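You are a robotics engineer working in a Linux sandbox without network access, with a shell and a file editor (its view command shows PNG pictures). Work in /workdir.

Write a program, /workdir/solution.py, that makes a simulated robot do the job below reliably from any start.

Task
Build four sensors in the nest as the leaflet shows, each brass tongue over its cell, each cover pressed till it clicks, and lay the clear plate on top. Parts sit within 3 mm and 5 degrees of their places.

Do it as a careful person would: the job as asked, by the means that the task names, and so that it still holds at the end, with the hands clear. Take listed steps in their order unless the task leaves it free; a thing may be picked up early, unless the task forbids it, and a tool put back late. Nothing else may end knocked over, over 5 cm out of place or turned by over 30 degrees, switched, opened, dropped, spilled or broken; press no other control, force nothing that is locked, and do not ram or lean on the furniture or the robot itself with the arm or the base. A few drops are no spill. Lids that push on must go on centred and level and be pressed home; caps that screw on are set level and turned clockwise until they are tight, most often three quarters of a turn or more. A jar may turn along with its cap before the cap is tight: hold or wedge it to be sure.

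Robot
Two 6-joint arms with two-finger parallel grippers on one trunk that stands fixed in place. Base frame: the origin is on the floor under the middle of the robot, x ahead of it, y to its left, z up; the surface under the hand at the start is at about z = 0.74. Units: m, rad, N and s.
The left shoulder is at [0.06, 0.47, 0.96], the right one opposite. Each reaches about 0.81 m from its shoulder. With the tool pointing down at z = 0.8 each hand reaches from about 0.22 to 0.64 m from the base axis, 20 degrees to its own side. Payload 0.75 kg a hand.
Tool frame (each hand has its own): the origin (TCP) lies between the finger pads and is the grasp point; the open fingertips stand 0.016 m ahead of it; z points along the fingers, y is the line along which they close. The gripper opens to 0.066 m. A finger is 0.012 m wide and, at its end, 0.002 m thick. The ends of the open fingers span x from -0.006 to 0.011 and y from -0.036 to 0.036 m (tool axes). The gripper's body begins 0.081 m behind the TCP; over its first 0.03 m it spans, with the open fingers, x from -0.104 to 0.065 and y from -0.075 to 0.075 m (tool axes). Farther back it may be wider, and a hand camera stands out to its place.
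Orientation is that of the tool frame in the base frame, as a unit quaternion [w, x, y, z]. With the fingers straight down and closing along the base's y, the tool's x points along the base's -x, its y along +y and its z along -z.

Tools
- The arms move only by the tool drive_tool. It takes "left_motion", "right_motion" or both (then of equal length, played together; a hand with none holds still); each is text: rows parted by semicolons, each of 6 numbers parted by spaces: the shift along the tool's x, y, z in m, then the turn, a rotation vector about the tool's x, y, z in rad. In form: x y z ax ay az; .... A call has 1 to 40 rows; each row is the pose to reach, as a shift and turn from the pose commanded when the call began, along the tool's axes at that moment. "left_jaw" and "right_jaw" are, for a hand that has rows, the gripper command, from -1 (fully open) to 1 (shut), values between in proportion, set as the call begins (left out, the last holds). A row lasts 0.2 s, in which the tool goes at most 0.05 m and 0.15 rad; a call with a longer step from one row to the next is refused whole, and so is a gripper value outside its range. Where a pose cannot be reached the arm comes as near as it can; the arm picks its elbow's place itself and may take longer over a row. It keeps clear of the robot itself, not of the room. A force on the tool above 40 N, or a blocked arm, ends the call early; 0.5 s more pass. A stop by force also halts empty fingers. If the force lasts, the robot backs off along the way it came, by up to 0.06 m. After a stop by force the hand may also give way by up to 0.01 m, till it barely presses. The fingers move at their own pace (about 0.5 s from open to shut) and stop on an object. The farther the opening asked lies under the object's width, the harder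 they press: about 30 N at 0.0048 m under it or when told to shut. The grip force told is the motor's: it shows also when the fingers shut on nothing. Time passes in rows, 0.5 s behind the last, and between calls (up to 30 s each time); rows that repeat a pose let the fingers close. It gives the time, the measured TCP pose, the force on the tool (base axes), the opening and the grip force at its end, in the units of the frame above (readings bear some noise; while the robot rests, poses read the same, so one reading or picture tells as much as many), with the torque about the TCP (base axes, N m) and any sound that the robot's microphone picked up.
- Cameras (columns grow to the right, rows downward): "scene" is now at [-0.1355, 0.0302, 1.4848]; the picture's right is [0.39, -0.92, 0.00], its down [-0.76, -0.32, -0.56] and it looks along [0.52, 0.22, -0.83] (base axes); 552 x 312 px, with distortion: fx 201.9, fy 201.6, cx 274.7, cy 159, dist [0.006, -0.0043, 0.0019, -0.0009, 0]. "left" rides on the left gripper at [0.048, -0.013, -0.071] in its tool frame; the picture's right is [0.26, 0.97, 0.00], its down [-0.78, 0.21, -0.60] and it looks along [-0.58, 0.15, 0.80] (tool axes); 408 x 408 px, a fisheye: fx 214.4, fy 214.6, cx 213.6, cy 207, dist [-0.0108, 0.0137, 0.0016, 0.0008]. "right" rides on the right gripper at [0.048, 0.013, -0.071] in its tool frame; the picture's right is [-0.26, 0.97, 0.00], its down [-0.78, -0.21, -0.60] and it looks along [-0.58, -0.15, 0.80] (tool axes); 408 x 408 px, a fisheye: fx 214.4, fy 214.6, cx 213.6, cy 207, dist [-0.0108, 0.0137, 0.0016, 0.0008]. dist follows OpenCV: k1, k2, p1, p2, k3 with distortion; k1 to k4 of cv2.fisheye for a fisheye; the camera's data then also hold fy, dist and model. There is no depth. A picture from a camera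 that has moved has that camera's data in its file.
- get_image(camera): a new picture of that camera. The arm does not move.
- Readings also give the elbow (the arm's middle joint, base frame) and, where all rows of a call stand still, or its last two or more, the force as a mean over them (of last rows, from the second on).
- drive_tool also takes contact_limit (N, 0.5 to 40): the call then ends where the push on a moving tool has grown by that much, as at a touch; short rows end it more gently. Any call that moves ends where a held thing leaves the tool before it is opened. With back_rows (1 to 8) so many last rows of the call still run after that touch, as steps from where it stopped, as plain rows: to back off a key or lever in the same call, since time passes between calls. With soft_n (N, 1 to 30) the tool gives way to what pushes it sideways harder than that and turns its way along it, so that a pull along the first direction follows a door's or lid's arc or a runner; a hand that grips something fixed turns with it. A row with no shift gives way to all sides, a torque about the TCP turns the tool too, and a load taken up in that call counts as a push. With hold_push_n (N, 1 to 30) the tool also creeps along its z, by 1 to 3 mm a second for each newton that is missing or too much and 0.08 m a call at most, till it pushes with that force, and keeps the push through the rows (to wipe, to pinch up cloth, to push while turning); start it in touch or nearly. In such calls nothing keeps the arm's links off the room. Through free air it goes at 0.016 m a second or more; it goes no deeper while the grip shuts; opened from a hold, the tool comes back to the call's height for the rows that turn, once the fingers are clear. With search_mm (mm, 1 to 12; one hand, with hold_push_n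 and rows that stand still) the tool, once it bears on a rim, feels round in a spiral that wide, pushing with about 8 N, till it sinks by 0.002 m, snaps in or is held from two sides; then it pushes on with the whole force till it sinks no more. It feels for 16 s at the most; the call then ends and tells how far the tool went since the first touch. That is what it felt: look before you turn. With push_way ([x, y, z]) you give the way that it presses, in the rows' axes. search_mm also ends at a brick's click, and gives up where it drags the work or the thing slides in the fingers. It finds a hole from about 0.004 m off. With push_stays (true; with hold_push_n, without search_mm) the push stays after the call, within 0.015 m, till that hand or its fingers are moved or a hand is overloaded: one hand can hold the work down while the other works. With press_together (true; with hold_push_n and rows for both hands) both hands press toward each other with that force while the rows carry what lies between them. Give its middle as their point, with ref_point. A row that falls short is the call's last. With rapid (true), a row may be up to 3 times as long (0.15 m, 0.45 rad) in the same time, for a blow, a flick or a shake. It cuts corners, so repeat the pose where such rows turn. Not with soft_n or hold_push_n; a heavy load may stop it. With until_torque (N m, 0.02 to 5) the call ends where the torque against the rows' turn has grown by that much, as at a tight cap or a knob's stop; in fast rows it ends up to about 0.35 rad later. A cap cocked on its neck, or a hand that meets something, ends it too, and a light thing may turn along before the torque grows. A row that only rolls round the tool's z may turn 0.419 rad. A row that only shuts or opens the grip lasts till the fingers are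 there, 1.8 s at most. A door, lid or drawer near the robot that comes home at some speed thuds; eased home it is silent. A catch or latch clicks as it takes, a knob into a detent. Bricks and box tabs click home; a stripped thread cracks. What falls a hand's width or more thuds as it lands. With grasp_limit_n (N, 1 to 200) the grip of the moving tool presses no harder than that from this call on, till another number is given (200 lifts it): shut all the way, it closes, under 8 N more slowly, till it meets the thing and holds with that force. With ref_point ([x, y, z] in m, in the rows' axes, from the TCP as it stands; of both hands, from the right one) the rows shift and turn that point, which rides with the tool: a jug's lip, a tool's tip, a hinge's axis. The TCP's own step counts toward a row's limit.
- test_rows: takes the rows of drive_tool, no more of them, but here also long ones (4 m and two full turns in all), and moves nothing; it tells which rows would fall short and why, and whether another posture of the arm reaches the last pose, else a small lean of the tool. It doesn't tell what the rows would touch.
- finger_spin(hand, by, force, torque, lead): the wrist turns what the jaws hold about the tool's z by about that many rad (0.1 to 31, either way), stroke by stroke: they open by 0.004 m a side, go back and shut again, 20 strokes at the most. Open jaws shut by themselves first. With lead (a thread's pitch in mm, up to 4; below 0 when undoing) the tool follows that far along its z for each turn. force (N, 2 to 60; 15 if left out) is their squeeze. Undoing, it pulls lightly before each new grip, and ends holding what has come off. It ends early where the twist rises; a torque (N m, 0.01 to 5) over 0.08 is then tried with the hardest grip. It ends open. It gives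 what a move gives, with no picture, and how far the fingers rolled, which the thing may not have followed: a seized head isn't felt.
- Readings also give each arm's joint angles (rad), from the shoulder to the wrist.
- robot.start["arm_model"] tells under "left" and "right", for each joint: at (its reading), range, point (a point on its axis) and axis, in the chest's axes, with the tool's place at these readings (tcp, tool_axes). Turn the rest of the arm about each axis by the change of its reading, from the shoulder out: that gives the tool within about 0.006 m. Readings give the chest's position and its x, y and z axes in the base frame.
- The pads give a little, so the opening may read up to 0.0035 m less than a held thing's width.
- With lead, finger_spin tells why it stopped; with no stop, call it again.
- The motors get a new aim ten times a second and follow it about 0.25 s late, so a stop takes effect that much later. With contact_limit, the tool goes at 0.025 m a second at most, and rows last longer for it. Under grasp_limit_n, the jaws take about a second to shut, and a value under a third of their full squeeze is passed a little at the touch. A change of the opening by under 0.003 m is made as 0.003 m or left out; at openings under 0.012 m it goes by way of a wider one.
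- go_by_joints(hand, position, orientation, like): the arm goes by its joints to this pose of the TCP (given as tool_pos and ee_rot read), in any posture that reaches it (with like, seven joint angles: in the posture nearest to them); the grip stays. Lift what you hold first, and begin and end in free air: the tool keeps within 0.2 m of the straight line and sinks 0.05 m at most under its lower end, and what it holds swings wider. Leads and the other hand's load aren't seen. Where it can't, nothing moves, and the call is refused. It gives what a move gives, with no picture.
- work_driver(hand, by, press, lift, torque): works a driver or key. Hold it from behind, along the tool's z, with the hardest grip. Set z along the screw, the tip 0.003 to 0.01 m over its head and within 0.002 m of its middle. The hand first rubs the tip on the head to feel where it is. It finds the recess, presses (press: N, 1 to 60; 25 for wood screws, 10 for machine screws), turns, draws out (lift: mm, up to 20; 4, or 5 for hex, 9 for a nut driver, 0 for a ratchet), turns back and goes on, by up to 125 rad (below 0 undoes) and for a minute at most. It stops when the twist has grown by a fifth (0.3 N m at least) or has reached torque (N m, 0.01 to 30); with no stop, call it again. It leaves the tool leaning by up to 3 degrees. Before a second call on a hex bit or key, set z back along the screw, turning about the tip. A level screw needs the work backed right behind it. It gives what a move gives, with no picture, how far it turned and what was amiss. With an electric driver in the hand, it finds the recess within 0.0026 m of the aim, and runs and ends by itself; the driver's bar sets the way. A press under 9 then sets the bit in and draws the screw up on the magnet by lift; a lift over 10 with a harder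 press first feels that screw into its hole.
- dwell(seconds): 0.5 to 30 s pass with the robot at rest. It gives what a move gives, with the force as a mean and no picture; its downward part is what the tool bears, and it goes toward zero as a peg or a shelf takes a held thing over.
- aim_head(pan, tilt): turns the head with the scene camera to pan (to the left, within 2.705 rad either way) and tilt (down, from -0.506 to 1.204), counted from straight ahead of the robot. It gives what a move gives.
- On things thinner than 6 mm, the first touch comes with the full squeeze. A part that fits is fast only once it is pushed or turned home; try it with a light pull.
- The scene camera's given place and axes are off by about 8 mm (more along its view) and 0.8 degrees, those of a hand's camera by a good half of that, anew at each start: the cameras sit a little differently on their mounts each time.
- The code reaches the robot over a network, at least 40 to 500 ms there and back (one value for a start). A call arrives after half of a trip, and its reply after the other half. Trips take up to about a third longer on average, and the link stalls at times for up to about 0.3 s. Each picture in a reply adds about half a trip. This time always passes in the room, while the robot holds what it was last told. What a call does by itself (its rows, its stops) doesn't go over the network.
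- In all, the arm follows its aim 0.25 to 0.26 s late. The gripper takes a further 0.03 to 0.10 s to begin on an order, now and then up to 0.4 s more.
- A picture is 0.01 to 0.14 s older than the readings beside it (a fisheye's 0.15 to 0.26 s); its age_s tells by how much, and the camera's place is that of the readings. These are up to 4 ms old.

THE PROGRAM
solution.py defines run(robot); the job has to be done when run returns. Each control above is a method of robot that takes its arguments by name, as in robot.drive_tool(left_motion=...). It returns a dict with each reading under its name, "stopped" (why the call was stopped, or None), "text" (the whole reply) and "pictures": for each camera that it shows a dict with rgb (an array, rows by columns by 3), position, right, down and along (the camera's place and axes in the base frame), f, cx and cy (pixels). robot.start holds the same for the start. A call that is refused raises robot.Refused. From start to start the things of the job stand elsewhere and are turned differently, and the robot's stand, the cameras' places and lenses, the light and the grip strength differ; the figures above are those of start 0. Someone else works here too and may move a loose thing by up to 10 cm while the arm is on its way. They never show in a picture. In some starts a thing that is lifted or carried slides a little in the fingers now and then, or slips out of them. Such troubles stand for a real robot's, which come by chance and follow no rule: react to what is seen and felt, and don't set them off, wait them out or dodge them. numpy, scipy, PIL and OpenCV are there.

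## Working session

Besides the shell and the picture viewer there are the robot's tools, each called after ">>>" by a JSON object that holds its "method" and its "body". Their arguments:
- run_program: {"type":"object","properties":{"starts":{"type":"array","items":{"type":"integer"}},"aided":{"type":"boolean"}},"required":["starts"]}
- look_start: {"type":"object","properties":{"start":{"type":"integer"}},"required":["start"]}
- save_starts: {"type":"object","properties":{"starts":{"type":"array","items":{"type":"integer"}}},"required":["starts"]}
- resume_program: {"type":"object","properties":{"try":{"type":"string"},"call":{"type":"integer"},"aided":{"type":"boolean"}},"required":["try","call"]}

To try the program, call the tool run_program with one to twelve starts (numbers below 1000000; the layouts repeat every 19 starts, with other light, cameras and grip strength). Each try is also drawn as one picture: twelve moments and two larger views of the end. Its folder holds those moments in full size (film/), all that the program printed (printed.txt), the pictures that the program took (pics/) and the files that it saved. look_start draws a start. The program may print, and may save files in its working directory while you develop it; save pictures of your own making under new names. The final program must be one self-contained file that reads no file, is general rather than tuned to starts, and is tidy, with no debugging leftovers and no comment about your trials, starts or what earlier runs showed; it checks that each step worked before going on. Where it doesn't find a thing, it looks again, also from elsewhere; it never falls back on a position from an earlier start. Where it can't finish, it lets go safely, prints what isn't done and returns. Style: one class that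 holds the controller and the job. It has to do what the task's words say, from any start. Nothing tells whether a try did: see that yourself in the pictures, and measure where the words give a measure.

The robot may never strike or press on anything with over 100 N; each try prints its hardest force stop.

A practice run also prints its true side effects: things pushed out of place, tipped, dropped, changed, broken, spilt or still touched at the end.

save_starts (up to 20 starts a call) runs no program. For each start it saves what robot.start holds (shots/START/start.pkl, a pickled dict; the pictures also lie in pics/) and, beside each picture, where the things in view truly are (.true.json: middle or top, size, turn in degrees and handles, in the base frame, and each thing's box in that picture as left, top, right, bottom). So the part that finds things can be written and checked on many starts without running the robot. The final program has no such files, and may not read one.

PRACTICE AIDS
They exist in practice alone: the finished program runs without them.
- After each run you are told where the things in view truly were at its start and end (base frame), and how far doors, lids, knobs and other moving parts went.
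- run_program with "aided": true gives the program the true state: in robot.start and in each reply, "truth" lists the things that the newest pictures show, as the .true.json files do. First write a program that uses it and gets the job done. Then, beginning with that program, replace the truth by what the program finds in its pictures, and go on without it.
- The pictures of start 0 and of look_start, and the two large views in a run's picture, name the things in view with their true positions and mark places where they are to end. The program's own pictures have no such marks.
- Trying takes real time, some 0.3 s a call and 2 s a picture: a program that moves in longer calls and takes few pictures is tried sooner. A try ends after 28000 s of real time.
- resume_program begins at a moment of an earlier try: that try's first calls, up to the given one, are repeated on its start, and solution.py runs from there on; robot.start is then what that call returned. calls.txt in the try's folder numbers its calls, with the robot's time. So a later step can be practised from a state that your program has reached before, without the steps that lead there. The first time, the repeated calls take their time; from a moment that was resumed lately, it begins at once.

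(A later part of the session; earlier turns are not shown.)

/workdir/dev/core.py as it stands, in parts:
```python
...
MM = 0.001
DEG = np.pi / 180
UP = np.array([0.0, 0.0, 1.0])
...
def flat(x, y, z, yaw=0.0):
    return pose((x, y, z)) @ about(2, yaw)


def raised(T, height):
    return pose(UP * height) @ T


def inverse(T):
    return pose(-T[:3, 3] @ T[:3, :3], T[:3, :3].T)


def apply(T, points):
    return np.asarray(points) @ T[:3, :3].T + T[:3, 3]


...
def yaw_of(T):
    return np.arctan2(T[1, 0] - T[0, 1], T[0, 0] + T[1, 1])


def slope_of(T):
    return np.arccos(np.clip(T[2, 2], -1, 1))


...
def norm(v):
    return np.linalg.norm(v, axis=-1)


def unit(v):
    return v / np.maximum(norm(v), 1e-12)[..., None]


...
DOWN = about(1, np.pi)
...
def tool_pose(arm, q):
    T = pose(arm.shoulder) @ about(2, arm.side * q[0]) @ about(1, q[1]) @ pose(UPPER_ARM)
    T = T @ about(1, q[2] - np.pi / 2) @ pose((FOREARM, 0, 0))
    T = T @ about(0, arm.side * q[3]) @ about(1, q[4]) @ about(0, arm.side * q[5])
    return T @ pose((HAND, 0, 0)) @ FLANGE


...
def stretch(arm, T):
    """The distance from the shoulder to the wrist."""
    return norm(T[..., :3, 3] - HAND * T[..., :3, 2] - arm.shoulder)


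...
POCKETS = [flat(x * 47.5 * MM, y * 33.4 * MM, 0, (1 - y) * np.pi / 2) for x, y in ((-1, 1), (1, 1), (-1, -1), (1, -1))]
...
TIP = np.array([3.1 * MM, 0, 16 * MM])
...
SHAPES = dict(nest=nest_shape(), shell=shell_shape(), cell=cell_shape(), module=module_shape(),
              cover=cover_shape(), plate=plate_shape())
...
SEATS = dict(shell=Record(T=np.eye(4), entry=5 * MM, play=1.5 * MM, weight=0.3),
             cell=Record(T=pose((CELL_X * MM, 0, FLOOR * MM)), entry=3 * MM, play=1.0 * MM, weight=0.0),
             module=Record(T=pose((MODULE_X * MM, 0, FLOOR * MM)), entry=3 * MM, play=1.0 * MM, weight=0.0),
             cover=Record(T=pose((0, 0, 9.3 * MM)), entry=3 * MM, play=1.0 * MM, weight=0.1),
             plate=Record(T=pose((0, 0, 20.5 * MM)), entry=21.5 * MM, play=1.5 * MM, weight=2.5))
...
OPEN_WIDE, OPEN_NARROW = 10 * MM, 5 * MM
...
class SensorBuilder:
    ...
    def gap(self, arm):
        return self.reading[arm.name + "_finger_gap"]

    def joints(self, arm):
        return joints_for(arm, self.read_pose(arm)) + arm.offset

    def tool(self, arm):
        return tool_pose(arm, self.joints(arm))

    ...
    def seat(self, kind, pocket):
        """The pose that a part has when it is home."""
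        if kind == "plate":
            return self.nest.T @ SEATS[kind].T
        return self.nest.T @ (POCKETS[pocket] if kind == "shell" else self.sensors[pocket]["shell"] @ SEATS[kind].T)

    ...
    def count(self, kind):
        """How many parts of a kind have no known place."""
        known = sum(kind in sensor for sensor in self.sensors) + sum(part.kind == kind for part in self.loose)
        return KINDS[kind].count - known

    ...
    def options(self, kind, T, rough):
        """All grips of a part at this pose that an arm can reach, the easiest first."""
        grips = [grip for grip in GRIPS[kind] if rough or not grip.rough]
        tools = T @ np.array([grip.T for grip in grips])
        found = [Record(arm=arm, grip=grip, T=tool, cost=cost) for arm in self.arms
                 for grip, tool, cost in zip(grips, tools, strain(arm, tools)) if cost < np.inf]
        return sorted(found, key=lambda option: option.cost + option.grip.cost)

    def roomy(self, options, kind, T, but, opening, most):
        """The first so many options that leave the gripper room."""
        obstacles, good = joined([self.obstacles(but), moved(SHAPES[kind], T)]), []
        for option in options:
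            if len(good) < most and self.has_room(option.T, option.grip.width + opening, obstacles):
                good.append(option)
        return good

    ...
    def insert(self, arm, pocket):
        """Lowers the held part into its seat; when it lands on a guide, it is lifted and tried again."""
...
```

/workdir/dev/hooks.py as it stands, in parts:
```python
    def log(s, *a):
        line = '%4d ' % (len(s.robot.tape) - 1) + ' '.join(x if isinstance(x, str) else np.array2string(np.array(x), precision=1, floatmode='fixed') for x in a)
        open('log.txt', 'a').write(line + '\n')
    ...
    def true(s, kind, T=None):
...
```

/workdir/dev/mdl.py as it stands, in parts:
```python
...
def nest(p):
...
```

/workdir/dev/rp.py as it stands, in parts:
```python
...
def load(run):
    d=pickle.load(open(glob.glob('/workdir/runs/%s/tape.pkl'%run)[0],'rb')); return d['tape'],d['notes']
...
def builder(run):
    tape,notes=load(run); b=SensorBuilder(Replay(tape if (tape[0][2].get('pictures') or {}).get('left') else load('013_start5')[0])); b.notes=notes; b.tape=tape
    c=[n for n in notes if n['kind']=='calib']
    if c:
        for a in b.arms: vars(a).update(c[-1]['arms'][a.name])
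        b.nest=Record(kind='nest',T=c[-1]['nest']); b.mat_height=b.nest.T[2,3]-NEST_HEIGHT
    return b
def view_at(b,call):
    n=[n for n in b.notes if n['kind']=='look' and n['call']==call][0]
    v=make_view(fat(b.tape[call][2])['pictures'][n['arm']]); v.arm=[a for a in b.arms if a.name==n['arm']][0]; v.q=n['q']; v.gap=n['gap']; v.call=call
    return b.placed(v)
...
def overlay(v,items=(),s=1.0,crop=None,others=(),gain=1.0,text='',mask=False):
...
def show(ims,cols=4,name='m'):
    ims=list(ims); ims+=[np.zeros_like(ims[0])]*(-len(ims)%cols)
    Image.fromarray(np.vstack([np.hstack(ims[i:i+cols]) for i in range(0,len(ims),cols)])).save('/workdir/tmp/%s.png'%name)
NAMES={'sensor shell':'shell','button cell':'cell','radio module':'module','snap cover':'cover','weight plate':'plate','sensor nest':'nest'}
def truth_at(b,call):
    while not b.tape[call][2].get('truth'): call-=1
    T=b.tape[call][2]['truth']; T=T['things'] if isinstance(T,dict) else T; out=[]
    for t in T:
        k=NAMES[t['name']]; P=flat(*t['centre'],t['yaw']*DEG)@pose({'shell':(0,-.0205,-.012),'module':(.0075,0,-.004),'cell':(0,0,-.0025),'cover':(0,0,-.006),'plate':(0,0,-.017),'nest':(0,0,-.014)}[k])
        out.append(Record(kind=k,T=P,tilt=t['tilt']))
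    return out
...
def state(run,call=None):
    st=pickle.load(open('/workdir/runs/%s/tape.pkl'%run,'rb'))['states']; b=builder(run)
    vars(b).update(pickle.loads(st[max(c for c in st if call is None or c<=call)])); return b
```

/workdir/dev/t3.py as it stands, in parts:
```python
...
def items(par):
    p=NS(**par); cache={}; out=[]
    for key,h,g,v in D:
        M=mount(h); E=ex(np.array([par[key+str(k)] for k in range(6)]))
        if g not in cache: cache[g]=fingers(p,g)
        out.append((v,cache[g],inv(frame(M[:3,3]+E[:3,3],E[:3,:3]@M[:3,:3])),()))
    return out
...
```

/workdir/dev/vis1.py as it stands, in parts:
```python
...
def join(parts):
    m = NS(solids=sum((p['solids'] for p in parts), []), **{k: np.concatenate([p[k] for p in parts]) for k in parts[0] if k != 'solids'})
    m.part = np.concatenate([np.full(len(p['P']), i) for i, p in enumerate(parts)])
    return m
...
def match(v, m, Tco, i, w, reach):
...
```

```bash
cd /workdir && cat > dev/mv.py <<'EOF'
"""python3 dev/mv.py RUN FROM TO : per call force, goal miss, joints"""
import sys; sys.path.insert(0,'/workdir/dev')
from rp import *
run,a,b_=sys.argv[1],int(sys.argv[2]),int(sys.argv[3]); b=builder(run); N={n['call']:n for n in b.notes if n['kind']=='move'}
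np.set_printoptions(precision=1,floatmode='fixed'); arm=b.arms[0]
for k in range(a,b_+1):
    name,kw,r=b.tape[k]
    if name!='drive_tool': print(k,name); continue
    arm=[x for x in b.arms if x.name+'_motion' in kw][0]; b.reading=r; T=b.tool(arm); n=N.get(k)
    print(k,arm.name,'rows',kw[arm.name+'_motion'].count(';')+1,'tip',apply(T,TIP)*1e3,'miss',(apply(T,TIP)-apply(tool_pose(arm,n['goal']),TIP))*1e3 if n else '','F',np.array(r[arm.name+'_ft_force']),'gap %.1f'%(b.gap(arm)*1e3),'q',np.array2string(b.joints(arm),precision=2),'str %.3f'%stretch(arm,T),(r['stopped'] or '')[:30])
EOF
python3 dev/mv.py 017_start6 533 552
```

```text
533 left rows 31 tip [327.1 519.8 934.6] miss [ 0.2 -0.2  0.6] F [ 8.1 -0.2  0.9] gap 66.0 q [-0.19 -0.21  2.17  0.00  1.17 -0.18] str 0.333 
534 right rows 25 tip [ 451.1 -142.3  801.1] miss [  4.8  -1.6 -25.0] F [-11.6  -9.2   0.2] gap 35.0 q [ 0.69  0.87  1.03  0.02  1.42 -0.01] str 0.554 
535 right rows 3 tip [ 450.5 -141.8  785.2] miss [  4.1  -1.0 -24.0] F [1.1 1.1 3.1] gap 35.0 q [ 0.69  0.89  1.04  0.02  1.39 -0.01] str 0.552 
536 get_image
537 right rows 7 tip [ 449.4 -147.5  752.7] miss [  5.7  -0.2 -14.7] F [ 3.6  3.8 15.7] gap 34.8 q [ 0.68  0.93  1.09  0.03  1.31 -0.01] str 0.547 
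538 get_image
539 right rows 8 tip [ 446.5 -148.7  754.6] miss [  9.0  -1.6 -22.9] F [ 7.8  6.3 -5.0] gap 35.0 q [ 0.67  0.92  1.10  0.05  1.31 -0.06] str 0.545 
540 right rows 2 tip [ 444.1 -148.9  755.2] miss [  8.8  -2.6 -22.3] F [ 5.3  3.7 -2.9] gap 35.0 q [ 0.67  0.92  1.10  0.05  1.32 -0.07] str 0.545 
541 right rows 2 tip [ 443.2 -148.4  755.2] miss [  8.3  -2.9 -22.3] F [-2.1 -1.5 -1.5] gap 35.0 q [ 0.67  0.92  1.10  0.06  1.32 -0.07] str 0.545 
542 right rows 2 tip [ 443.1 -148.4  755.4] miss [  8.2  -3.4 -22.1] F [ 3.5  2.9 -3.3] gap 35.0 q [ 0.67  0.92  1.10  0.06  1.32 -0.07] str 0.545 
543 right rows 4 tip [ 443.2 -147.9  755.7] miss  F [ 3.4  2.0 -0.4] gap 23.0 q [ 0.67  0.91  1.10  0.06  1.32 -0.07] str 0.545 
544 right rows 5 tip [ 441.2 -149.5  770.6] miss [  6.4  -4.5 -26.9] F [ 1.4  0.7 -5.2] gap 23.0 q [ 0.67  0.89  1.10  0.06  1.36 -0.07] str 0.545 
545 right rows 3 tip [ 440.2 -150.0  803.5] miss [  5.3  -5.0 -26.7] F [ 1.3  0.8 -5.5] gap 23.0 q [ 0.67  0.84  1.09  0.06  1.43 -0.07] str 0.547 
546 right rows 11 tip [397.3 -84.4 805.0] miss [  7.8  -1.9 -23.6] F [ 9.9 10.8 -4.0] gap 23.0 q [ 0.86  0.79  1.16 -0.02  1.29 -0.48] str 0.537 
547 right rows 5 tip [397.5 -83.1 755.3] miss [  8.0  -0.6 -19.3] F [ 1.1 -0.1  6.3] gap 23.0 q [ 0.86  0.87  1.17 -0.02  1.18 -0.48] str 0.535 
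548 get_image
549 right rows 7 tip [400.7 -79.2 752.5] miss [11.6  4.0 -0.5] F [ -9.7 -12.4  24.5] gap 23.0 q [ 0.87  0.92  1.10 -0.02  1.24 -0.47] str 0.545 
550 right rows 4 tip [398.4 -77.8 753.2] miss  F [6.0 6.6 4.6] gap 29.6 q [ 0.87  0.92  1.09 -0.02  1.25 -0.47] str 0.546 stopped in row 1 (right hand):
551 right rows 7 tip [401.9 -73.9 813.1] miss [ 3.4  3.9 10.0] F [ 1.1  1.6 -5.1] gap 29.6 q [ 0.87  0.82  1.07 -0.02  1.34 -0.47] str 0.549 
552 go_by_joints
```

```bash
cd /workdir && python3 dev/mv.py 017_start6 409 490 | grep right | cut -c1-175 | awk 'NR%2==0' | head -40; cat > /tmp/q.py <<'EOF'
import sys; sys.path.insert(0,'/workdir/dev')
from rp import *
for run in ['017_start%d'%s for s in (0,1,2,3,4,6)]:
    b=builder(run); out=[]
    for n in b.notes:
        if n['kind']=='move' and n['call']>53 and n['n']>6:
            arm=[x for x in b.arms if x.name==n['arm']][0]; T=tool_pose(arm,n['q']); m=(apply(T,TIP)-apply(tool_pose(arm,n['goal']),TIP))
            if T[2,3]>0.81: out.append((n['call'],norm(m)*1e3))
    o=np.array(out); print(run,len(o),np.percentile(o[:,1],[50,90,99,100]).round(1),o[o[:,1]>8][:12,0])
EOF
python3 /tmp/q.py
```

```text
410 right rows 4 tip [ 487.9 -132.3  764.3] miss  F [2.3 1.4 0.4] gap 23.0 q [ 0.54  0.66  1.78  1.32  0.33 -1.74] str 0.425 
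412 right rows 7 tip [ 487.5 -133.1  829.5] miss [ 0.5  1.5 -0.1] F [ 0.2 -0.4 -5.4] gap 23.0 q [ 0.54  0.50  1.78  0.94  0.40 -1.32] str 0.426 
415 right rows 6 tip [476.7  71.4 791.6] miss [-1.8 -0.2 -1.9] F [-13.2 -10.9   2.1] gap 23.0 q [ 0.77  1.12  0.70  0.65  0.92 -1.10] str 0.586 
418 right rows 3 tip [478.8  64.2 788.0] miss [0.7 3.0 6.4] F [-10.8  -6.7   7.1] gap 23.0 q [ 0.69  1.07  1.03  1.31  0.77 -1.78] str 0.554 
420 right rows 3 tip [479.2  64.6 786.1] miss [ 1.5  5.4 13.8] F [-10.8  -7.6   9.8] gap 23.0 q [ 0.69  1.08  1.02  1.30  0.78 -1.77] str 0.556 
422 right rows 3 tip [479.9  65.1 785.5] miss [ 3.0  7.7 20.7] F [-12.5  -9.0  14.3] gap 23.0 q [ 0.69  1.08  1.01  1.28  0.78 -1.75] str 0.557 
424 right rows 14 tip [481.5  66.7 783.8] miss [ 5.8 11.1 32.5] F [-13.3 -10.9  20.7] gap 23.0 q [ 0.69  1.09  0.99  1.27  0.78 -1.74] str 0.559 
427 right rows 5 tip [481.1  63.7 796.9] miss [2.0 0.9 3.9] F [ 9.5  6.8 -6.4] gap 23.0 q [ 0.70  1.05  0.99  1.16  0.78 -1.62] str 0.558 
429 right rows 2 tip [478.9  63.4 785.9] miss [0.7 1.6 1.1] F [-7.7 -6.3  4.3] gap 23.0 q [ 0.70  1.07  0.98  1.15  0.78 -1.62] str 0.560 
432 right rows 4 tip [478.7  63.5 789.5] miss [0.5 1.9 0.1] F [12.1  9.5 -8.0] gap 23.0 q [ 0.70  1.06  0.98  1.15  0.78 -1.61] str 0.559 
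434 right rows 3 tip [479.1  60.8 789.2] miss [0.6 2.9 4.5] F [-7.3 -4.9  6.2] gap 23.0 q [ 0.69  1.05  1.06  1.35  0.77 -1.83] str 0.550 
436 right rows 4 tip [479.7  60.6 788.2] miss [ 2.0  4.0 11.7] F [-7.6 -6.1  9.9] gap 23.0 q [ 0.68  1.06  1.06  1.34  0.77 -1.81] str 0.550 
438 right rows 3 tip [479.5  61.2 787.6] miss [ 2.8  5.9 17.9] F [-10.7  -7.8  13.6] gap 23.0 q [ 0.68  1.06  1.05  1.34  0.78 -1.81] str 0.551 
440 right rows 15 tip [481.1  62.9 786.6] miss [ 5.1  8.9 30.2] F [-14.9 -13.2  23.1] gap 23.0 q [ 0.69  1.07  1.04  1.34  0.78 -1.80] str 0.553 
443 right rows 4 tip [480.7  61.3 793.5] miss [1.6 1.5 2.3] F [12.1  7.4 -6.3] gap 23.0 q [ 0.69  1.04  1.10  1.44  0.75 -1.90] str 0.545 
445 right rows 4 tip [479.9  61.2 791.1] miss [ 3.0  3.7 10.4] F [-8.8 -7.0  8.8] gap 23.0 q [ 0.69  1.04  1.10  1.42  0.75 -1.89] str 0.545 
447 right rows 3 tip [481.1  62.1 789.6] miss [ 5.2  6.3 17.0] F [-3.7 -2.7 10.7] gap 23.0 q [ 0.69  1.05  1.09  1.42  0.75 -1.88] str 0.547 
449 right rows 3 tip [480.6  62.1 788.9] miss [ 6.6  8.3 23.3] F [-6.0 -4.7 13.0] gap 23.0 q [ 0.69  1.05  1.08  1.39  0.75 -1.86] str 0.548 
452 right rows 4 tip [479.5  59.5 788.3] miss [ 5.8  6.3 21.5] F [4.4 4.3 4.9] gap 23.0 q [ 0.69  1.04  1.09  1.37  0.75 -1.84] str 0.547 
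454 right rows 5 tip [479.6  60.7 792.7] miss [2.2 0.7 6.1] F [-7.0 -6.9  7.8] gap 23.0 q [ 0.69  1.03  1.13  1.46  0.74 -1.93] str 0.542 
456 right rows 3 tip [480.8  61.6 790.9] miss [ 4.6  3.0 13.8] F [-5.9 -6.6 11.4] gap 23.0 q [ 0.69  1.04  1.11  1.46  0.74 -1.93] str 0.543 
458 right rows 3 tip [479.8  61.0 789.4] miss [ 5.2  4.2 20.1] F [-10.9 -10.4  15.9] gap 23.0 q [ 0.69  1.04  1.11  1.44  0.75 -1.91] str 0.544 
460 right rows 9 tip [482.2  60.0 782.8] miss [ 8.8  3.6 21.6] F [ -8.5 -10.4  16.0] gap 23.0 q [ 0.68  1.06  1.09  1.44  0.75 -1.90] str 0.546 
463 right rows 34 tip [ 328.5 -519.8  935.6] miss [1.6 0.2 1.6] F [ 6.1 -1.0 -0.6] gap 23.0 q [-0.18 -0.20  2.17 -0.00  1.17 -0.18] str 0.335 
468 right rows 8 tip [ 470.5 -149.6  830.0] miss [-7.3  0.9 -5.1] F [-5.9 -3.2  3.5] gap 23.0 q [ 0.45  0.49  2.03  1.98  0.58 -2.49] str 0.368 
471 right rows 7 tip [ 442.6 -143.1  759.2] miss [-37.0   4.7   3.8] F [ -3.0 -10.0  24.5] gap 23.0 q [ 0.46  0.67  2.02  2.00  0.68 -2.93] str 0.372 
473 right rows 6 tip [ 430.5 -130.6  760.7] miss [-49.1  17.2 -10.7] F [2.4 1.4 7.5] gap 28.7 q [ 0.50  0.68  2.05  2.13  0.72 -3.04] str 0.363 
475 right rows 5 tip [ 437.6 -141.7  815.4] miss [ 11.3   0.7 -22.4] F [ 5.5  3.6 -7.1] gap 65.8 q [ 0.48  0.51  2.10  2.04  0.66 -2.85] str 0.350 
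477 right rows 13 tip [ 316.7 -514.2  907.9] miss [-10.2   5.8 -26.1] F [ 6.7 -0.9 -2.3] gap 65.8 q [-0.19 -0.18  2.25  0.02  1.10 -0.13] str 0.315 
484 right rows 2 tip [ 498.0 -195.0  790.5] miss [  7.2  -1.9 -23.5] F [ 1.3 -0.7  3.2] gap 34.8 q [0.51 0.90 1.01 0.12 1.40 0.53] str 0.556 
488 right rows 11 tip [ 485.0 -192.6  762.6] miss [  5.3  -1.5 -26.5] F [ 1.9  0.2 -4.9] gap 34.8 q [0.51 0.92 1.07 0.15 1.34 0.41] str 0.549 
490 right rows 3 tip [ 485.9 -192.3  760.1] miss [  5.6  -0.7 -24.3] F [ 0.8 -0.1  4.0] gap 34.8 q [0.51 0.93 1.07 0.15 1.33 0.40] str 0.549 
017_start0 64 [1.6 3.  3.9 4.1] []
017_start1 65 [1.5 2.9 4.8 5.7] []
017_start2 54 [2.1 3.3 4.4 4.5] []
017_start3 106 [1.5 2.4 5.  5.8] []
017_start4 117 [1.6 2.7 3.5 4.1] []
017_start6 109 [ 1.6  3.  28.3 29.8] [468. 477. 483. 494. 502. 534.]
```

```bash
cd /workdir && ls shots | tr '\n' ' '; cat > dev/tnest.py <<'EOF'
import sys,json; sys.path.insert(0,'/workdir/dev')
from rp import *
def nest_truth(s):
    for c in ('scene','left','right'):
        J=json.load(open(glob.glob('/workdir/shots/%d/pics/*%s.true.json'%(s,c))[0])); J=J['things'] if isinstance(J,dict) else J
        for t in J:
            if t['name']=='sensor nest': return flat(*t['centre'][:2],.765,t['yaw']*DEG)
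b=state('017_start0',53); b.loose=[]; b.mat=np.ones_like(b.mat); b.far_edge=9
for a in b.arms: a.offset=np.zeros(6)
def lean(g): return np.arctan2(-g.T[2,0],-g.T[2,2])/DEG
def table(T):
    b.nest.T=T; out=[]
    for kind in ('shell','cell','module','cover'):
        row=[]
        for p in range(4):
            b.sensors=[{'shell':P} if kind!='shell' or k!=p else {} for k,P in enumerate(POCKETS)]
            S=raised(b.seat(kind,p),min(SEATS[kind].entry*.6,3*MM)); o=b.roomy(b.options(kind,S,False),kind,S,None,OPEN_NARROW,1)
            row.append('%3d/%.1f'%(lean(o[0].grip),o[0].cost+o[0].grip.cost) if o else '  ---  ')
        out.append(' '.join(row))
    return ' | '.join(out)
if __name__=='__main__':
  for s in range(19):
    T=nest_truth(s); print('%2d (%3d,%4d,%4d)'%(s,*T[:2,3]*1e3,yaw_of(T)/DEG),table(T))
EOF
python3 dev/tnest.py
```

```text
0 1 10 11 12 13 14 15 16 17 18 2 3 4 5 6 7 8 9  0 (457,  38, -88)  -4/0.5 -19/0.8  -4/0.3  -9/0.6 |   0/0.1 -24/0.5  -9/0.0  -9/0.1 |  -9/0.2 -19/0.3  -9/0.0  -9/0.2 |   0/0.3 -19/0.6  -4/0.2   0/0.4
 1 (471,   2, 175) -19/0.7  -4/0.4 -19/0.8  -4/0.5 | -24/0.6  -9/0.1 -19/0.3  -4/0.0 | -19/0.3  -4/0.1 -29/0.7  -9/0.2 | -19/0.6  -4/0.3 -19/0.6  -4/0.2
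 2 (423, -16, -90)  -9/0.5  -4/0.5   0/0.4  -4/0.3 |  -9/0.2  -9/0.2   0/0.1  -9/0.0 | -14/0.2  -4/0.0  -9/0.0  -9/0.0 |  -9/0.4  -4/0.2  -9/0.2  -4/0.2
 3 (465,  40, -90)  -4/0.5 -19/0.8  -4/0.3  -9/0.6 |   0/0.1 -24/0.5  -4/0.0  -9/0.1 |  -9/0.2 -19/0.4  -9/0.0  -9/0.2 |   0/0.3 -19/0.7  -4/0.2  -9/0.5
 4 (463,  36, -90)  -4/0.5 -19/0.8  -4/0.3  -9/0.6 |   0/0.1 -24/0.5  -4/0.0  -9/0.1 |  -9/0.2 -19/0.3  -9/0.0  -9/0.3 |  -9/0.4 -19/0.6  -4/0.2  -9/0.4
 5 (458,   2, -88)  -9/0.5  -9/0.5   0/0.4   0/0.4 |  -9/0.2 -19/0.3   0/0.1  -4/0.0 | -14/0.2 -14/0.2  -4/0.0   0/0.1 |  -9/0.4  -9/0.4  -4/0.2  -4/0.2
 6 (515,  40, -90) -14/0.7   ---    -4/0.5 -14/0.6 | -19/0.2 -39/1.4  -9/0.2 -14/0.3 | -24/0.5  40/3.1  -4/0.1 -19/0.4 | -19/0.5  40/3.3  -4/0.3 -14/0.5
 7 (445,  29,  14)  -4/0.3  -4/0.4  -4/0.5 -19/0.9 |  -9/0.0  -9/0.1  -9/0.1 -24/0.6 |  -9/0.0  -9/0.1   0/0.1 -24/0.5 |  -4/0.2  -9/0.3  -4/0.3 -19/0.8
 8 (515, -10, -90)  25/2.6 -19/1.1  -9/0.5  -4/0.5 | -24/0.5 -29/0.7 -19/0.3  -9/0.2 | -39/1.4 -24/0.5  -9/0.2 -14/0.2 | -29/1.0 -24/0.8  -9/0.4  -9/0.4
 9 (397, -91, 177)  -4/0.3  -4/0.3  -4/0.5  -4/0.3 |  -9/0.0  -9/0.0  -4/0.0  -9/0.0 |  -9/0.0  -9/0.0  -9/0.1  -9/0.0 |  -4/0.2  -4/0.2  -4/0.2  -4/0.2
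10 (515,-110, -90) -24/0.9  -4/0.4  -4/0.5  -4/0.3 | -24/0.8  -9/0.1  -9/0.2  -9/0.0 | -24/0.5  -9/0.1  -9/0.2  -9/0.0 | -24/0.7  -9/0.3  -9/0.4  -4/0.2
11 (445,  18,  -3)  -4/0.3  -9/0.6  -4/0.4 -14/0.7 |  -9/0.0  -9/0.2  -9/0.1 -24/0.5 |  -4/0.0 -14/0.3  -4/0.0 -19/0.3 |  -4/0.2  -9/0.4  -4/0.2 -19/0.6
12 (449,  75,  92)  -4/0.5  -4/0.3  -9/0.6  -4/0.3 |  -9/0.1  -9/0.0 -14/0.2  -9/0.0 |  -4/0.1  -9/0.0 -19/0.3  -4/0.0 |  -4/0.3  -4/0.2  -9/0.4  -9/0.2
13 (460,-121, -90)  -4/0.5  -4/0.3  -4/0.3  -4/0.3 | -14/0.2  -9/0.0  -9/0.0  -9/0.0 |  -9/0.1  -9/0.0  -4/0.0  -9/0.0 |  -9/0.4  -4/0.2  -4/0.2  -4/0.2
14 (460, -64, -91) -14/0.7   0/0.4   0/0.5  -4/0.3 | -24/0.6  -9/0.2   0/0.1  -9/0.0 | -19/0.3  -4/0.0  -9/0.2  -9/0.0 | -14/0.6  -4/0.2   0/0.4  -4/0.2
15 (462, -37, -91) -19/0.8  -4/0.5  -9/0.6  -4/0.3 | -19/0.3  -9/0.2  -9/0.1  -9/0.0 | -24/0.5   0/0.1  -9/0.2  -4/0.0 | -19/0.6   0/0.3  -9/0.4  -4/0.2
16 (457, -57, -90) -14/0.7  -4/0.5   0/0.6  -4/0.3 | -24/0.4  -9/0.2  -9/0.1  -9/0.0 | -19/0.3  -4/0.0  -9/0.3  -9/0.0 | -19/0.6  -4/0.2   0/0.4  -4/0.2
17 (465,  40, -90)  -4/0.5 -19/0.8  -4/0.3  -9/0.6 |   0/0.1 -24/0.5  -4/0.0  -9/0.1 |  -9/0.2 -19/0.4  -9/0.0  -9/0.2 |   0/0.3 -19/0.7  -4/0.2  -9/0.5
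18 (438, -66,  95)  -4/0.3  -4/0.5  -4/0.4  -9/0.5 |  -9/0.0  -4/0.0  -4/0.0 -19/0.3 |  -9/0.0  -9/0.2  -9/0.0 -14/0.2 |  -4/0.2  -4/0.2  -9/0.2  -9/0.4
```

```bash
cd /workdir && cat > dev/v23.py <<'EOF'
import sys; sys.path.insert(0,'/workdir/dev')
from rp import *
ims=[]
for run,call in (('017_start0',611),('017_start2',483),('017_start3',421),('017_start3',212),('017_start2',572),('017_start3',526),('017_start1',497),('017_start1',432)):
    b=builder(run); n=[n for n in b.notes if n['kind']=='before' and n['call']<=call+2][-1]; v=view_at(b,n['view'])
    f=[m for m in b.notes if m['kind']=='fit' and m['view']==n['view']]
    tr=min((t for t in truth_at(b,n['view']) if t.kind=='module'),key=lambda t:norm(t.T[:3,3]-n['T'][:3,3]))
    print(run,n['view'],n['what'],'true tilt',tr.tilt,'est',slope_of(n['T'])/DEG,[(slope_of(m['T'])/DEG,m['score']) for m in f])
    ims.append(overlay(v,[(SHAPES['module'],f[0]['T'] if f else n['T'])],2.5,(n['T'][:3,3],62),text='%s %d'%(run,n['view'])))
show(ims,4)
EOF
python3 dev/v23.py
```

```text
017_start0 611 module true tilt 0 est 0.3228891240618085 []
017_start2 483 module true tilt 37 est 0.37035170262885364 []
017_start3 421 module true tilt 39 est 37.670229323070416 []
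017_start3 213 module true tilt 33 est 30.249953281946045 [(np.float64(29.671684402526683), np.float64(0.5328879042145352))]
017_start2 573 module true tilt 31 est 37.90636505023049 [(np.float64(33.40466314922552), np.float64(0.6239449193868867))]
017_start3 528 module true tilt 35 est 33.105330677330414 [(np.float64(33.7322634585334), np.float64(0.5082526123733075))]
017_start1 474 module true tilt 0 est 0.05411753895023648 [(np.float64(0.24051319261764575), np.float64(0.4664528037490676))]
017_start1 433 module true tilt 0 est 0.4007177692766351 [(np.float64(0.04622429506387203), np.float64(0.6138417442112547))]
```

View /workdir/tmp/m.png

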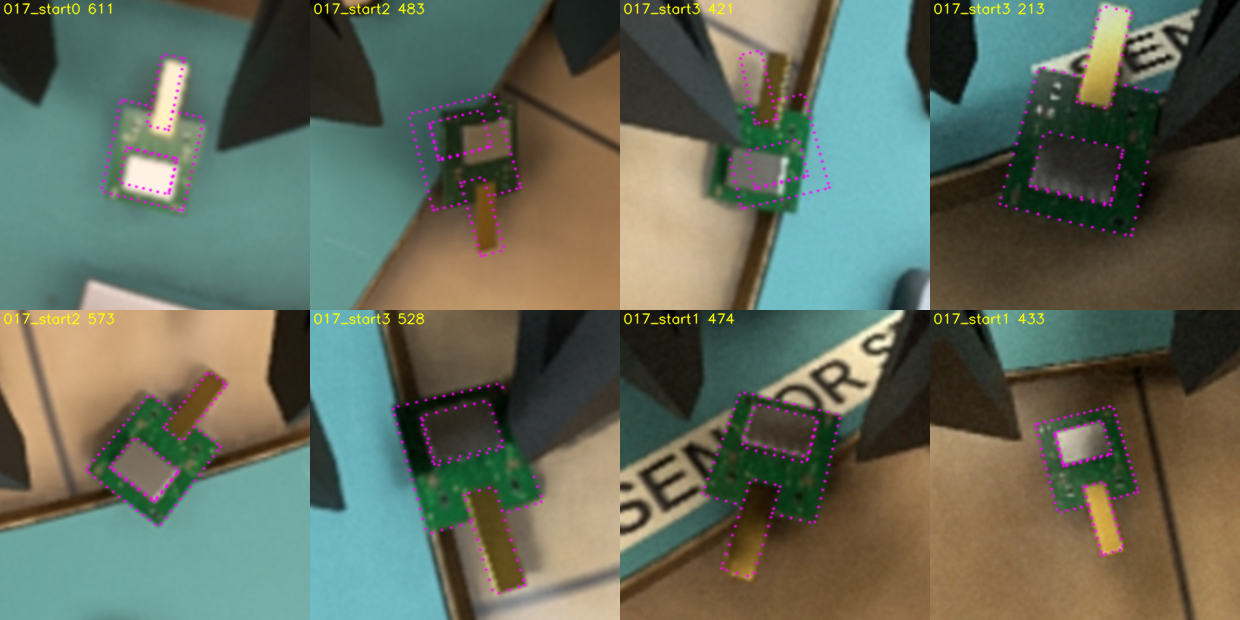

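```bash
cd /workdir && awk '$1>=126 && $1<=139' runs/017_start1/log.txt | cut -c1-140 | tail -7; python3 dev/mv.py 017_start1 135 138 | cut -c1-150; awk '$1>=523 && $1<=538' runs/017_start3/log.txt | cut -c1-140 | tail -7;  python3 dev/mv.py 017_start3 532 537 | cut -c1-150; cat > /tmp/q.py <<'EOF'
import sys; sys.path.insert(0,'/workdir/dev')
from rp import *
np.set_printoptions(precision=1,floatmode='fixed')
R={}
for s in (0,1,2,3,4,6):
    b=builder('017_start%d'%s); last=None; k=0
    for i,n in enumerate(b.notes):
        if n['kind']=='fit' and n['how']=='relocate': last=n; k=0
        if n['kind']=='fit' and n['how']=='held' and last is not None:
            k+=1
            if k==1:
                c=[c for c in range(last['call'],n['call']) if b.tape[c][0]=='drive_tool' and any(v==1 for kk,v in b.tape[c][1].items() if 'jaw' in kk)][0]
                arm=[x for x in b.arms if x.name+'_motion' in b.tape[c][1]][0]
                b.reading=b.tape[c-1][2]; A=inverse(last['T'])@b.tool(arm); b.reading=b.tape[c][2]; B=inverse(last['T'])@b.tool(arm); C=inverse(n['grip'])
                x=unit(C[:3,0]*(1,1,0)); row=[[apply(X,TIP)@x*1e3,apply(X,TIP)[2]*1e3] for X in (A,B,C)]
                if slope_of(last['T'])<.1: R.setdefault((n['what']),[]).append([s,*np.ravel(row),np.arctan2(-C[2,0],-C[2,2])/DEG])
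for k,v in R.items():
    v=np.array(v); print(k,len(v),'before close x,z',v[:,1:3].mean(0),v[:,1:3].std(0),'| closing',(v[:,3:5]-v[:,1:3]).mean(0),(v[:,3:5]-v[:,1:3]).std(0),'| seen-expected',(v[:,5:7]-v[:,3:5]).mean(0),(v[:,5:7]-v[:,3:5]).std(0),'| seen',v[:,5:7].mean(0),v[:,5:7].std(0))
v=np.array(R['cell']); print(np.c_[v[:,0],v[:,5:7]-v[:,3:5],v[:,7]].T)
EOF
python3 /tmp/q.py
```

```text
 126 PLAN shell 2 left    lean -19 cost 0.8 [333.9 418.9 748.4] slope 0
 131 relocate shell 0.55 [ -0.2   0.6   2.1 -11.7   8.9   0.5]
 133 relocate shell 0.56 [-0.1 -0.1 -0.2 -4.6 -2.7  1.5]
 134 home n=1 [-1.4 -0.4  1.1 -1.4 -0.4  1.1]
 136 home n=2 [-0.8 -0.4  0.8 -0.8 -0.4  0.6]
 138 TEXT stopped in row 5 (left hand): the held thing left the tool; the commanded pose is now the measured one
 138 MISHAP stopped in row 5 (left hand): the held thing left the tool gaps [ 0.0 66.1]
135 left rows 5 tip [348.6 427.2 758.2] miss [-1.0 -0.7  0.3] F [ 0.5 -0.3  3.0] gap 43.7 q [0.01 0.44 2.10 0.23 0.91 0.41] str 0.352 
136 left rows 4 tip [347.9 427.2 755.1] miss [-1.7 -1.0  0.3] F [-0.4  0.3  3.1] gap 43.7 q [0.01 0.44 2.10 0.23 0.90 0.40] str 0.352 
137 left rows 4 tip [347.8 427.3 754.9] miss  F [0.6 0.5 2.1] gap 32.8 q [0.01 0.44 2.10 0.23 0.90 0.40] str 0.352 
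138 left rows 5 tip [349.2 427.9 774.7] miss  F [0.1 0.7 0.5] gap 0.0 q [0.01 0.39 2.09 0.22 0.96 0.42] str 0.353 stopped in row 5 (left hand): 
 523 PLAN module 2 right relay   lean -9 cost 5.7 [ 471.1 -370.1  741.9] slope 28
 526 relocate module 0.62 [  1.0   0.4  -0.4  89.1 -49.0  15.7]
 528 relocate module 0.51 [ 0.4 -0.0  0.2 10.8  4.1 -0.6]
 529 home n=1 [-0.9 -0.5  0.3 -1.0 -0.2 -0.2]
 533 home n=4 [-0.1 -1.1  4.9  0.0 -1.1  4.9]
 537 TEXT stopped in row 27 (right hand): the held thing left the tool; the commanded pose is now the measured one
 537 MISHAP stopped in row 27 (right hand): the held thing left the tool gaps [65.7  0.0]
532 right rows 4 tip [ 470.3 -371.8  749.1] miss [-1.1 -0.4  9.4] F [-16.4  -3.2  20.8] gap 31.4 q [-0.04  0.75  1.61  0.62  1.14 -0.49] str 0.461 
533 right rows 4 tip [ 470.5 -372.1  748.8] miss [-1.0 -1.0 13.0] F [-19.0  -3.4  26.2] gap 31.0 q [-0.04  0.75  1.61  0.62  1.14 -0.50] str 0.461 
534 right rows 4 tip [ 472.2 -372.3  746.7] miss  F [-15.1  -2.4  21.1] gap 21.8 q [-0.04  0.76  1.60  0.63  1.14 -0.50] str 0.462 
535 right rows 5 tip [ 473.1 -373.7  754.7] miss [ 1.6 -2.7 -1.1] F [10.6 -0.5 -5.6] gap 21.8 q [-0.04  0.74  1.61  0.61  1.14 -0.48] str 0.461 
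536 right rows 6 tip [ 471.7 -373.5  840.3] miss [ 0.1 -2.4 -1.6] F [-1.1 -0.6 -5.3] gap 21.8 q [-0.04  0.55  1.61  0.58  1.29 -0.37] str 0.462 
537 right rows 27 tip [337.0 -51.0 826.9] miss  F [-2.6 -2.9  0.6] gap 0.0 q [0.92 0.73 1.20 0.14 1.32 0.87] str 0.531 stopped in row 27 (right hand)
shell 22 before close x,z [-13.8   4.0] [9.9 0.9] | closing [ 0.2 -0.2] [0.4 0.3] | seen-expected [-0.0  0.2] [0.3 0.4] | seen [-13.6   3.9] [10.0  1.1]
module 24 before close x,z [3.2 3.1] [1.4 0.6] | closing [0.0 0.0] [0.6 0.2] | seen-expected [ 0.3 -0.3] [0.5 0.6] | seen [3.6 2.8] [1.4 0.9]
cover 18 before close x,z [-3.9  4.9] [14.9  0.8] | closing [ 0.0 -0.1] [0.7 0.7] | seen-expected [ 0.1 -0.9] [0.6 0.5] | seen [-3.9  3.8] [14.9  1.2]
cell 36 before close x,z [2.9 3.1] [1.8 0.9] | closing [ 0.1 -0.3] [0.7 0.5] | seen-expected [0.3 0.1] [0.9 1.1] | seen [3.2 2.9] [1.4 1.6]
plate 3 before close x,z [ 4.3 17.5] [0.3 0.7] | closing [ 0.1 -0.3] [0.2 0.1] | seen-expected [0.0 0.4] [0.1 0.7] | seen [ 4.5 17.6] [0.4 1.1]
[[  0.0   0.0   0.0   0.0   1.0   1.0   1.0   1.0   1.0   2.0   2.0   2.0   2.0   3.0   3.0   3.0   3.0   4.0   4.0   4.0   4.0   4.0   4.0   4.0   4.0   4.0   4.0   4.0   4.0   6.0   6.0
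    6.0   6.0   6.0   6.0   6.0]
 [ -0.6   0.0  -0.5  -0.2   0.1   0.1  -0.1  -0.8  -2.0   0.2   1.2   0.1   1.2  -0.5  -0.1  -0.1   0.5   2.0   0.3   1.0  -0.3   0.6   0.4   1.6   0.5   1.5   1.4   0.8   0.2  -0.2  -0.2
    0.7   2.2   0.5  -1.0  -0.3]
 [  2.3  -1.6  -0.6   0.7  -1.8  -0.3  -0.8   2.6   1.1   0.5  -0.3  -0.2   0.2  -0.9   0.6  -0.9  -1.5   0.1  -0.2  -0.6  -0.2   0.4  -0.2  -0.4   0.4   3.1   0.0   1.2   0.1   0.6  -1.1
    0.6   0.1  -1.4   0.4  -0.1]
 [-24.2 -24.5 -11.5 -28.8 -33.7  -6.9 -20.7 -38.2 -34.3 -30.2  -8.6  -9.0  -6.5 -10.8 -25.2 -30.5 -24.3  -8.5  -8.2   0.1  -8.1  -9.0  -8.3  -7.5  -8.9  -5.5  -7.9  -2.5 -30.7 -14.5  -9.6
  -20.8  40.3 -14.6 -19.3 -37.7]]
```

```bash
cd /workdir && cat > dev/downs.py <<'EOF'
import re,sys,glob,numpy as np
rows={}
for f in sorted(sum((glob.glob('/workdir/runs/%s/log.txt'%a) for a in sys.argv[1:]),[])):
    for l in open(f):
        m=re.match(r'\s*(\d+) DOWN\? (\w+) (\w+) xy \[(.*?)\] z \[(.*?)\](?: TRUE z (\S+?)\.\.(\S+) tilt (\d+))?',l)
        if m and m[6] and not (f.endswith('017_start4/log.txt') and 234<int(m[1])<1200):
            xy=np.array(m[4].split(),float); z=np.array(m[5].split(),float)
            rows.setdefault(m[2],[]).append((xy.max() if m[2]!='cell' else np.hypot(*xy),z.mean(),float(m[6]),m[3]=='True'))
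for k,v in rows.items():
    v=np.array(sorted(v)); print(k,'z err',(v[:,1]-v[:,2]).mean().round(1),(v[:,1]-v[:,2]).std().round(1)); print(' '.join('%.1f/%.1f/%.0f%s'%(a,b,c,'*'*int(d)) for a,b,c,d in v))
EOF
python3 dev/downs.py '017_*'
```

```text
shell z err 1.0 0.6
0.2/2.7/2* 0.3/0.1/0* 0.3/0.4/0* 0.3/4.3/3* 0.4/0.1/0* 0.4/0.6/0* 0.4/4.4/3 0.4/4.7/3* 0.5/0.1/0* 0.5/0.6/0* 0.5/0.7/0* 0.5/1.3/1* 0.6/0.8/0* 0.6/1.3/1* 0.6/2.5/1* 0.6/3.3/2 0.6/3.5/3* 0.7/0.3/-1* 0.7/0.6/0* 0.7/0.8/0* 0.7/0.8/0* 0.7/2.0/0* 0.8/0.4/0* 0.8/1.6/1* 0.8/3.5/2 0.8/3.5/2* 0.8/4.0/3 0.8/4.5/3 0.9/4.0/3 0.9/4.2/2 0.9/4.2/3 1.0/0.7/0* 1.0/4.2/3 1.1/4.3/3 1.2/4.0/3 1.5/4.5/3 1.5/4.6/3 1.8/3.8/2 2.4/4.2/2 3.8/5.0/4 4.0/5.0/4
cell z err 1.0 1.5
0.2/2.7/1* 0.3/2.1/1* 0.4/-0.6/0* 0.4/-0.6/-1* 0.5/1.0/1* 0.5/2.3/2 0.6/-0.0/0* 0.6/0.4/0* 0.6/0.1/-1* 0.6/0.8/1* 0.7/0.5/0* 0.7/1.3/1* 0.7/1.5/3* 0.7/2.3/2 0.7/2.7/1 0.8/2.3/1* 0.8/2.3/1* 0.8/-0.3/0* 0.8/0.2/0* 0.8/1.9/-1 0.8/0.6/0* 0.9/2.0/1 0.9/2.3/1 0.9/1.2/1* 1.1/2.2/-1* 1.1/2.0/-1 1.1/2.8/1 1.1/-0.9/0* 1.2/1.1/-2* 1.2/2.4/1 1.2/3.5/-1 1.3/1.8/1 1.3/2.7/0 1.3/2.9/2 1.4/1.5/1 1.4/2.2/2 1.4/2.9/1 1.5/2.6/1 1.5/0.4/2* 1.5/1.9/1 1.5/2.1/-1 1.6/2.5/1 1.6/2.0/-1 1.7/3.0/2 1.7/2.5/1 1.7/1.8/-1 1.8/2.1/-1 1.8/0.2/2* 1.9/0.9/2 2.1/2.5/2 2.1/2.9/1 2.3/2.6/1 3.0/2.5/1 3.3/7.1/3 3.9/7.3/3 4.8/3.3/1 5.5/6.1/2
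module z err 0.2 0.8
0.2/0.6/-1* 0.2/1.8/1* 0.3/0.1/0* 0.3/0.8/0* 0.3/0.8/1* 0.3/2.0/2* 0.3/2.2/-1 0.3/2.5/2 0.4/-0.4/0* 0.4/1.0/1* 0.4/2.0/1* 0.5/1.2/1* 0.5/1.2/2* 0.5/2.0/2 0.6/-0.5/0* 0.6/0.4/1* 0.6/0.4/0* 0.6/1.1/2* 0.6/1.4/1* 0.6/2.5/2 0.7/0.2/1* 0.7/1.5/0* 0.7/1.8/0 0.7/2.3/1 0.8/1.5/1* 0.8/1.8/2 0.8/2.0/2 0.8/2.5/2 0.8/2.6/2 0.8/2.8/2 0.9/1.8/1* 0.9/2.4/2 0.9/5.8/6 1.1/1.7/2* 1.2/2.0/2 1.2/2.1/2 1.2/3.0/2 1.3/3.8/3 1.8/2.3/2 1.8/3.7/3 1.8/4.2/4 1.8/5.4/3 2.0/2.3/2 2.1/2.8/2 2.1/6.1/5 3.4/2.5/2
cover z err 0.2 0.7
0.2/0.6/-0* 0.3/-0.1/-0* 0.4/0.1/-0* 0.5/-0.9/-0* 0.5/-0.2/-0* 0.6/-1.0/-0* 0.6/0.9/-0* 0.7/-0.3/-0* 1.1/0.7/-0* 1.1/1.5/1 1.5/3.4/3 1.6/-0.7/-0* 1.9/1.8/3
plate z err 1.1 1.7
0.7/13.4/14* 1.5/9.1/6* 1.5/16.5/16*
```

```bash
cd /workdir && cat > dev/v24.py <<'EOF'
import sys; sys.path.insert(0,'/workdir/dev')
from rp import *
ims=[]
for run,calls in (('017_start0',(195,203)),('017_start4',(196,203,207)),('017_start2',(288,296,348)),('017_start3',(340,)),('017_start1',(236,)),('017_start6',(245,)),('017_start2',(430,))):
    b=builder(run)
    for call in calls:
        n=[n for n in b.notes if n['kind']=='fit' and n['what']=='cell' and n['how'] in('held','laid') and n['call']>=call][0]; v=view_at(b,n['view'])
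        ims.append(overlay(v,[(SHAPES['cell'],n['T'])],3.2,(apply(n['T'],UP*.004),48.4375),gain=1.4,text='%s %d %.2f'%(run[4:],n['view'],n['score'])))
show(ims,4)
EOF
python3 dev/v24.py
```

```text
(no output)
```

View /workdir/tmp/m.png

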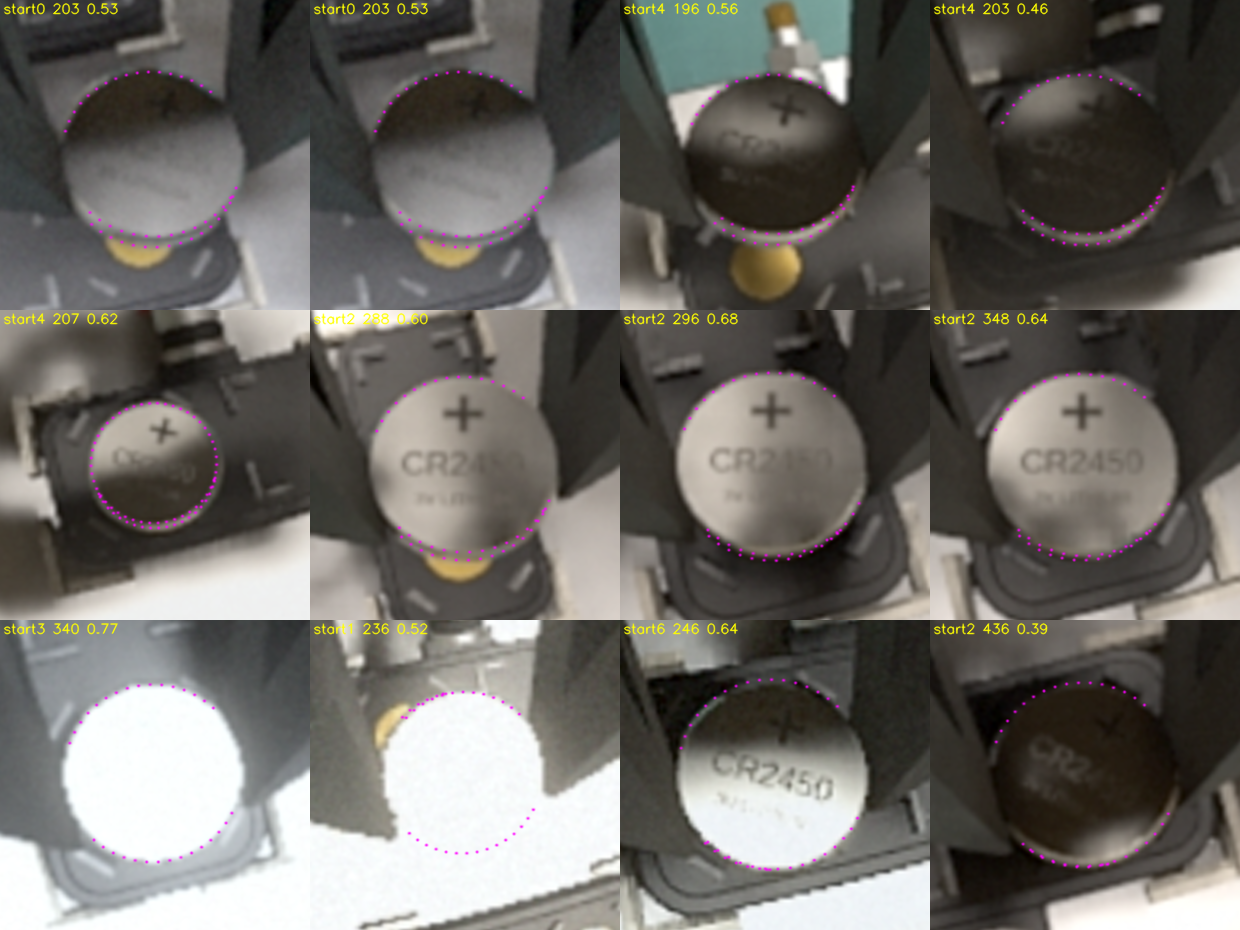

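```bash
cd /workdir && cat > dev/v25.py <<'EOF'
import sys; sys.path.insert(0,'/workdir/dev')
from rp import *
np.set_printoptions(precision=1,floatmode='fixed')
MID={'cell':(0,0,.0025),'module':(-.0075,0,.004),'cover':(0,0,.006),'shell':(0,.0205,.012)}
def episodes(run):
    b=builder(run); ep=None; out=[]
    for i,n in enumerate(b.notes):
        if n['kind']=='fit' and n['how']=='relocate': ep=Record(b=b,kind=n['what'],T=n['T'],call=n['call'],looks=[],run=run); out.append(ep)
        if n['kind']=='fit' and n['how']=='held' and ep and b.notes[i+1].get('how')=='nest':
            if not ep.looks:
                c=[c for c in range(ep.call,n['call']) if b.tape[c][0]=='drive_tool' and any(v==1 for kk,v in b.tape[c][1].items() if 'jaw' in kk)][0]
                ep.arm=[x for x in b.arms if x.name+'_motion' in b.tape[c][1]][0]; b.reading=b.tape[c][2]; ep.grip=inverse(b.tool(ep.arm))@ep.T
            tr=[t for t in b.tape[n['view']][2]['truth'] if NAMES[t['name']]==ep.kind and norm(np.array(t['centre'])-apply(n['T'],MID.get(ep.kind,(0,0,0))))<.018]
            if tr and ep.kind in MID: ep.looks.append(Record(view=n['view'],grip=n['grip'],T=n['T'],nest=b.notes[i+1]['T'],true=tr[0]['centre'][2]-.765))
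    return [e for e in out if e.looks]
if __name__=='__main__':
  R={}
  for s in (0,1,2,3,4,6):
    for e in episodes('017_start%d'%s):
        if slope_of(e.T)>.15: continue
        z=lambda l,g:(apply(inverse(l.nest)@l.T@inverse(l.grip)@g,MID[e.kind])[2]-l.true)*1e3
        L=e.looks[:3]; R.setdefault(e.kind,[]).append([np.mean([z(l,e.grip) for l in L]),np.mean([z(l,L[0].grip) for l in L]),np.mean([z(l,L[-1].grip) for l in L])])
  for k,v in R.items(): v=np.array(v); print(k,len(v),'pick / first look / third look: mean',v.mean(0),'sd',v.std(0))
  print(np.array(R['cell']).T)
EOF
python3 dev/v25.py
```

```text
shell 21 pick / first look / third look: mean [0.7 0.4 0.6] sd [1.0 0.3 0.3]
cell 34 pick / first look / third look: mean [-0.2 -0.3 -0.4] sd [2.2 1.8 1.7]
module 21 pick / first look / third look: mean [-0.9 -0.7 -0.4] sd [1.0 0.7 0.5]
cover 9 pick / first look / third look: mean [-1.2 -0.5 -0.4] sd [0.8 0.4 0.5]
[[-0.3  3.3 -2.1  0.2 -1.6 -1.8 -1.5 -0.1  3.3  0.3 -1.4 -2.3 -0.8  0.0 -4.9 -1.4 -1.1 -1.7 -1.4 -1.0 -1.2 -0.6  5.3  5.7 -0.4  4.4 -0.5 -0.9 -0.3 -0.4  0.3 -0.3  0.4 -0.8]
 [-1.2  0.8 -0.5 -0.6  0.2 -1.6 -0.7 -2.8  2.1 -0.3 -1.1 -2.1 -1.2 -0.6 -0.6 -0.5  0.4 -1.8 -1.2 -0.4 -1.2 -1.1  5.4  6.0 -0.8  1.1 -0.6 -2.1 -0.4 -1.1 -0.3 -0.1 -0.1 -0.7]
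 [-0.7  0.7 -0.4 -0.2 -0.3 -0.3 -0.9 -2.8  0.2 -0.4  0.2 -1.8 -1.1 -0.6 -3.1 -0.2  0.3 -2.1 -2.3 -0.2 -1.6 -1.5  5.0  5.2 -0.9  1.4 -1.5 -0.7 -0.4  0.5  0.0 -1.6 -0.3 -1.0]]
```

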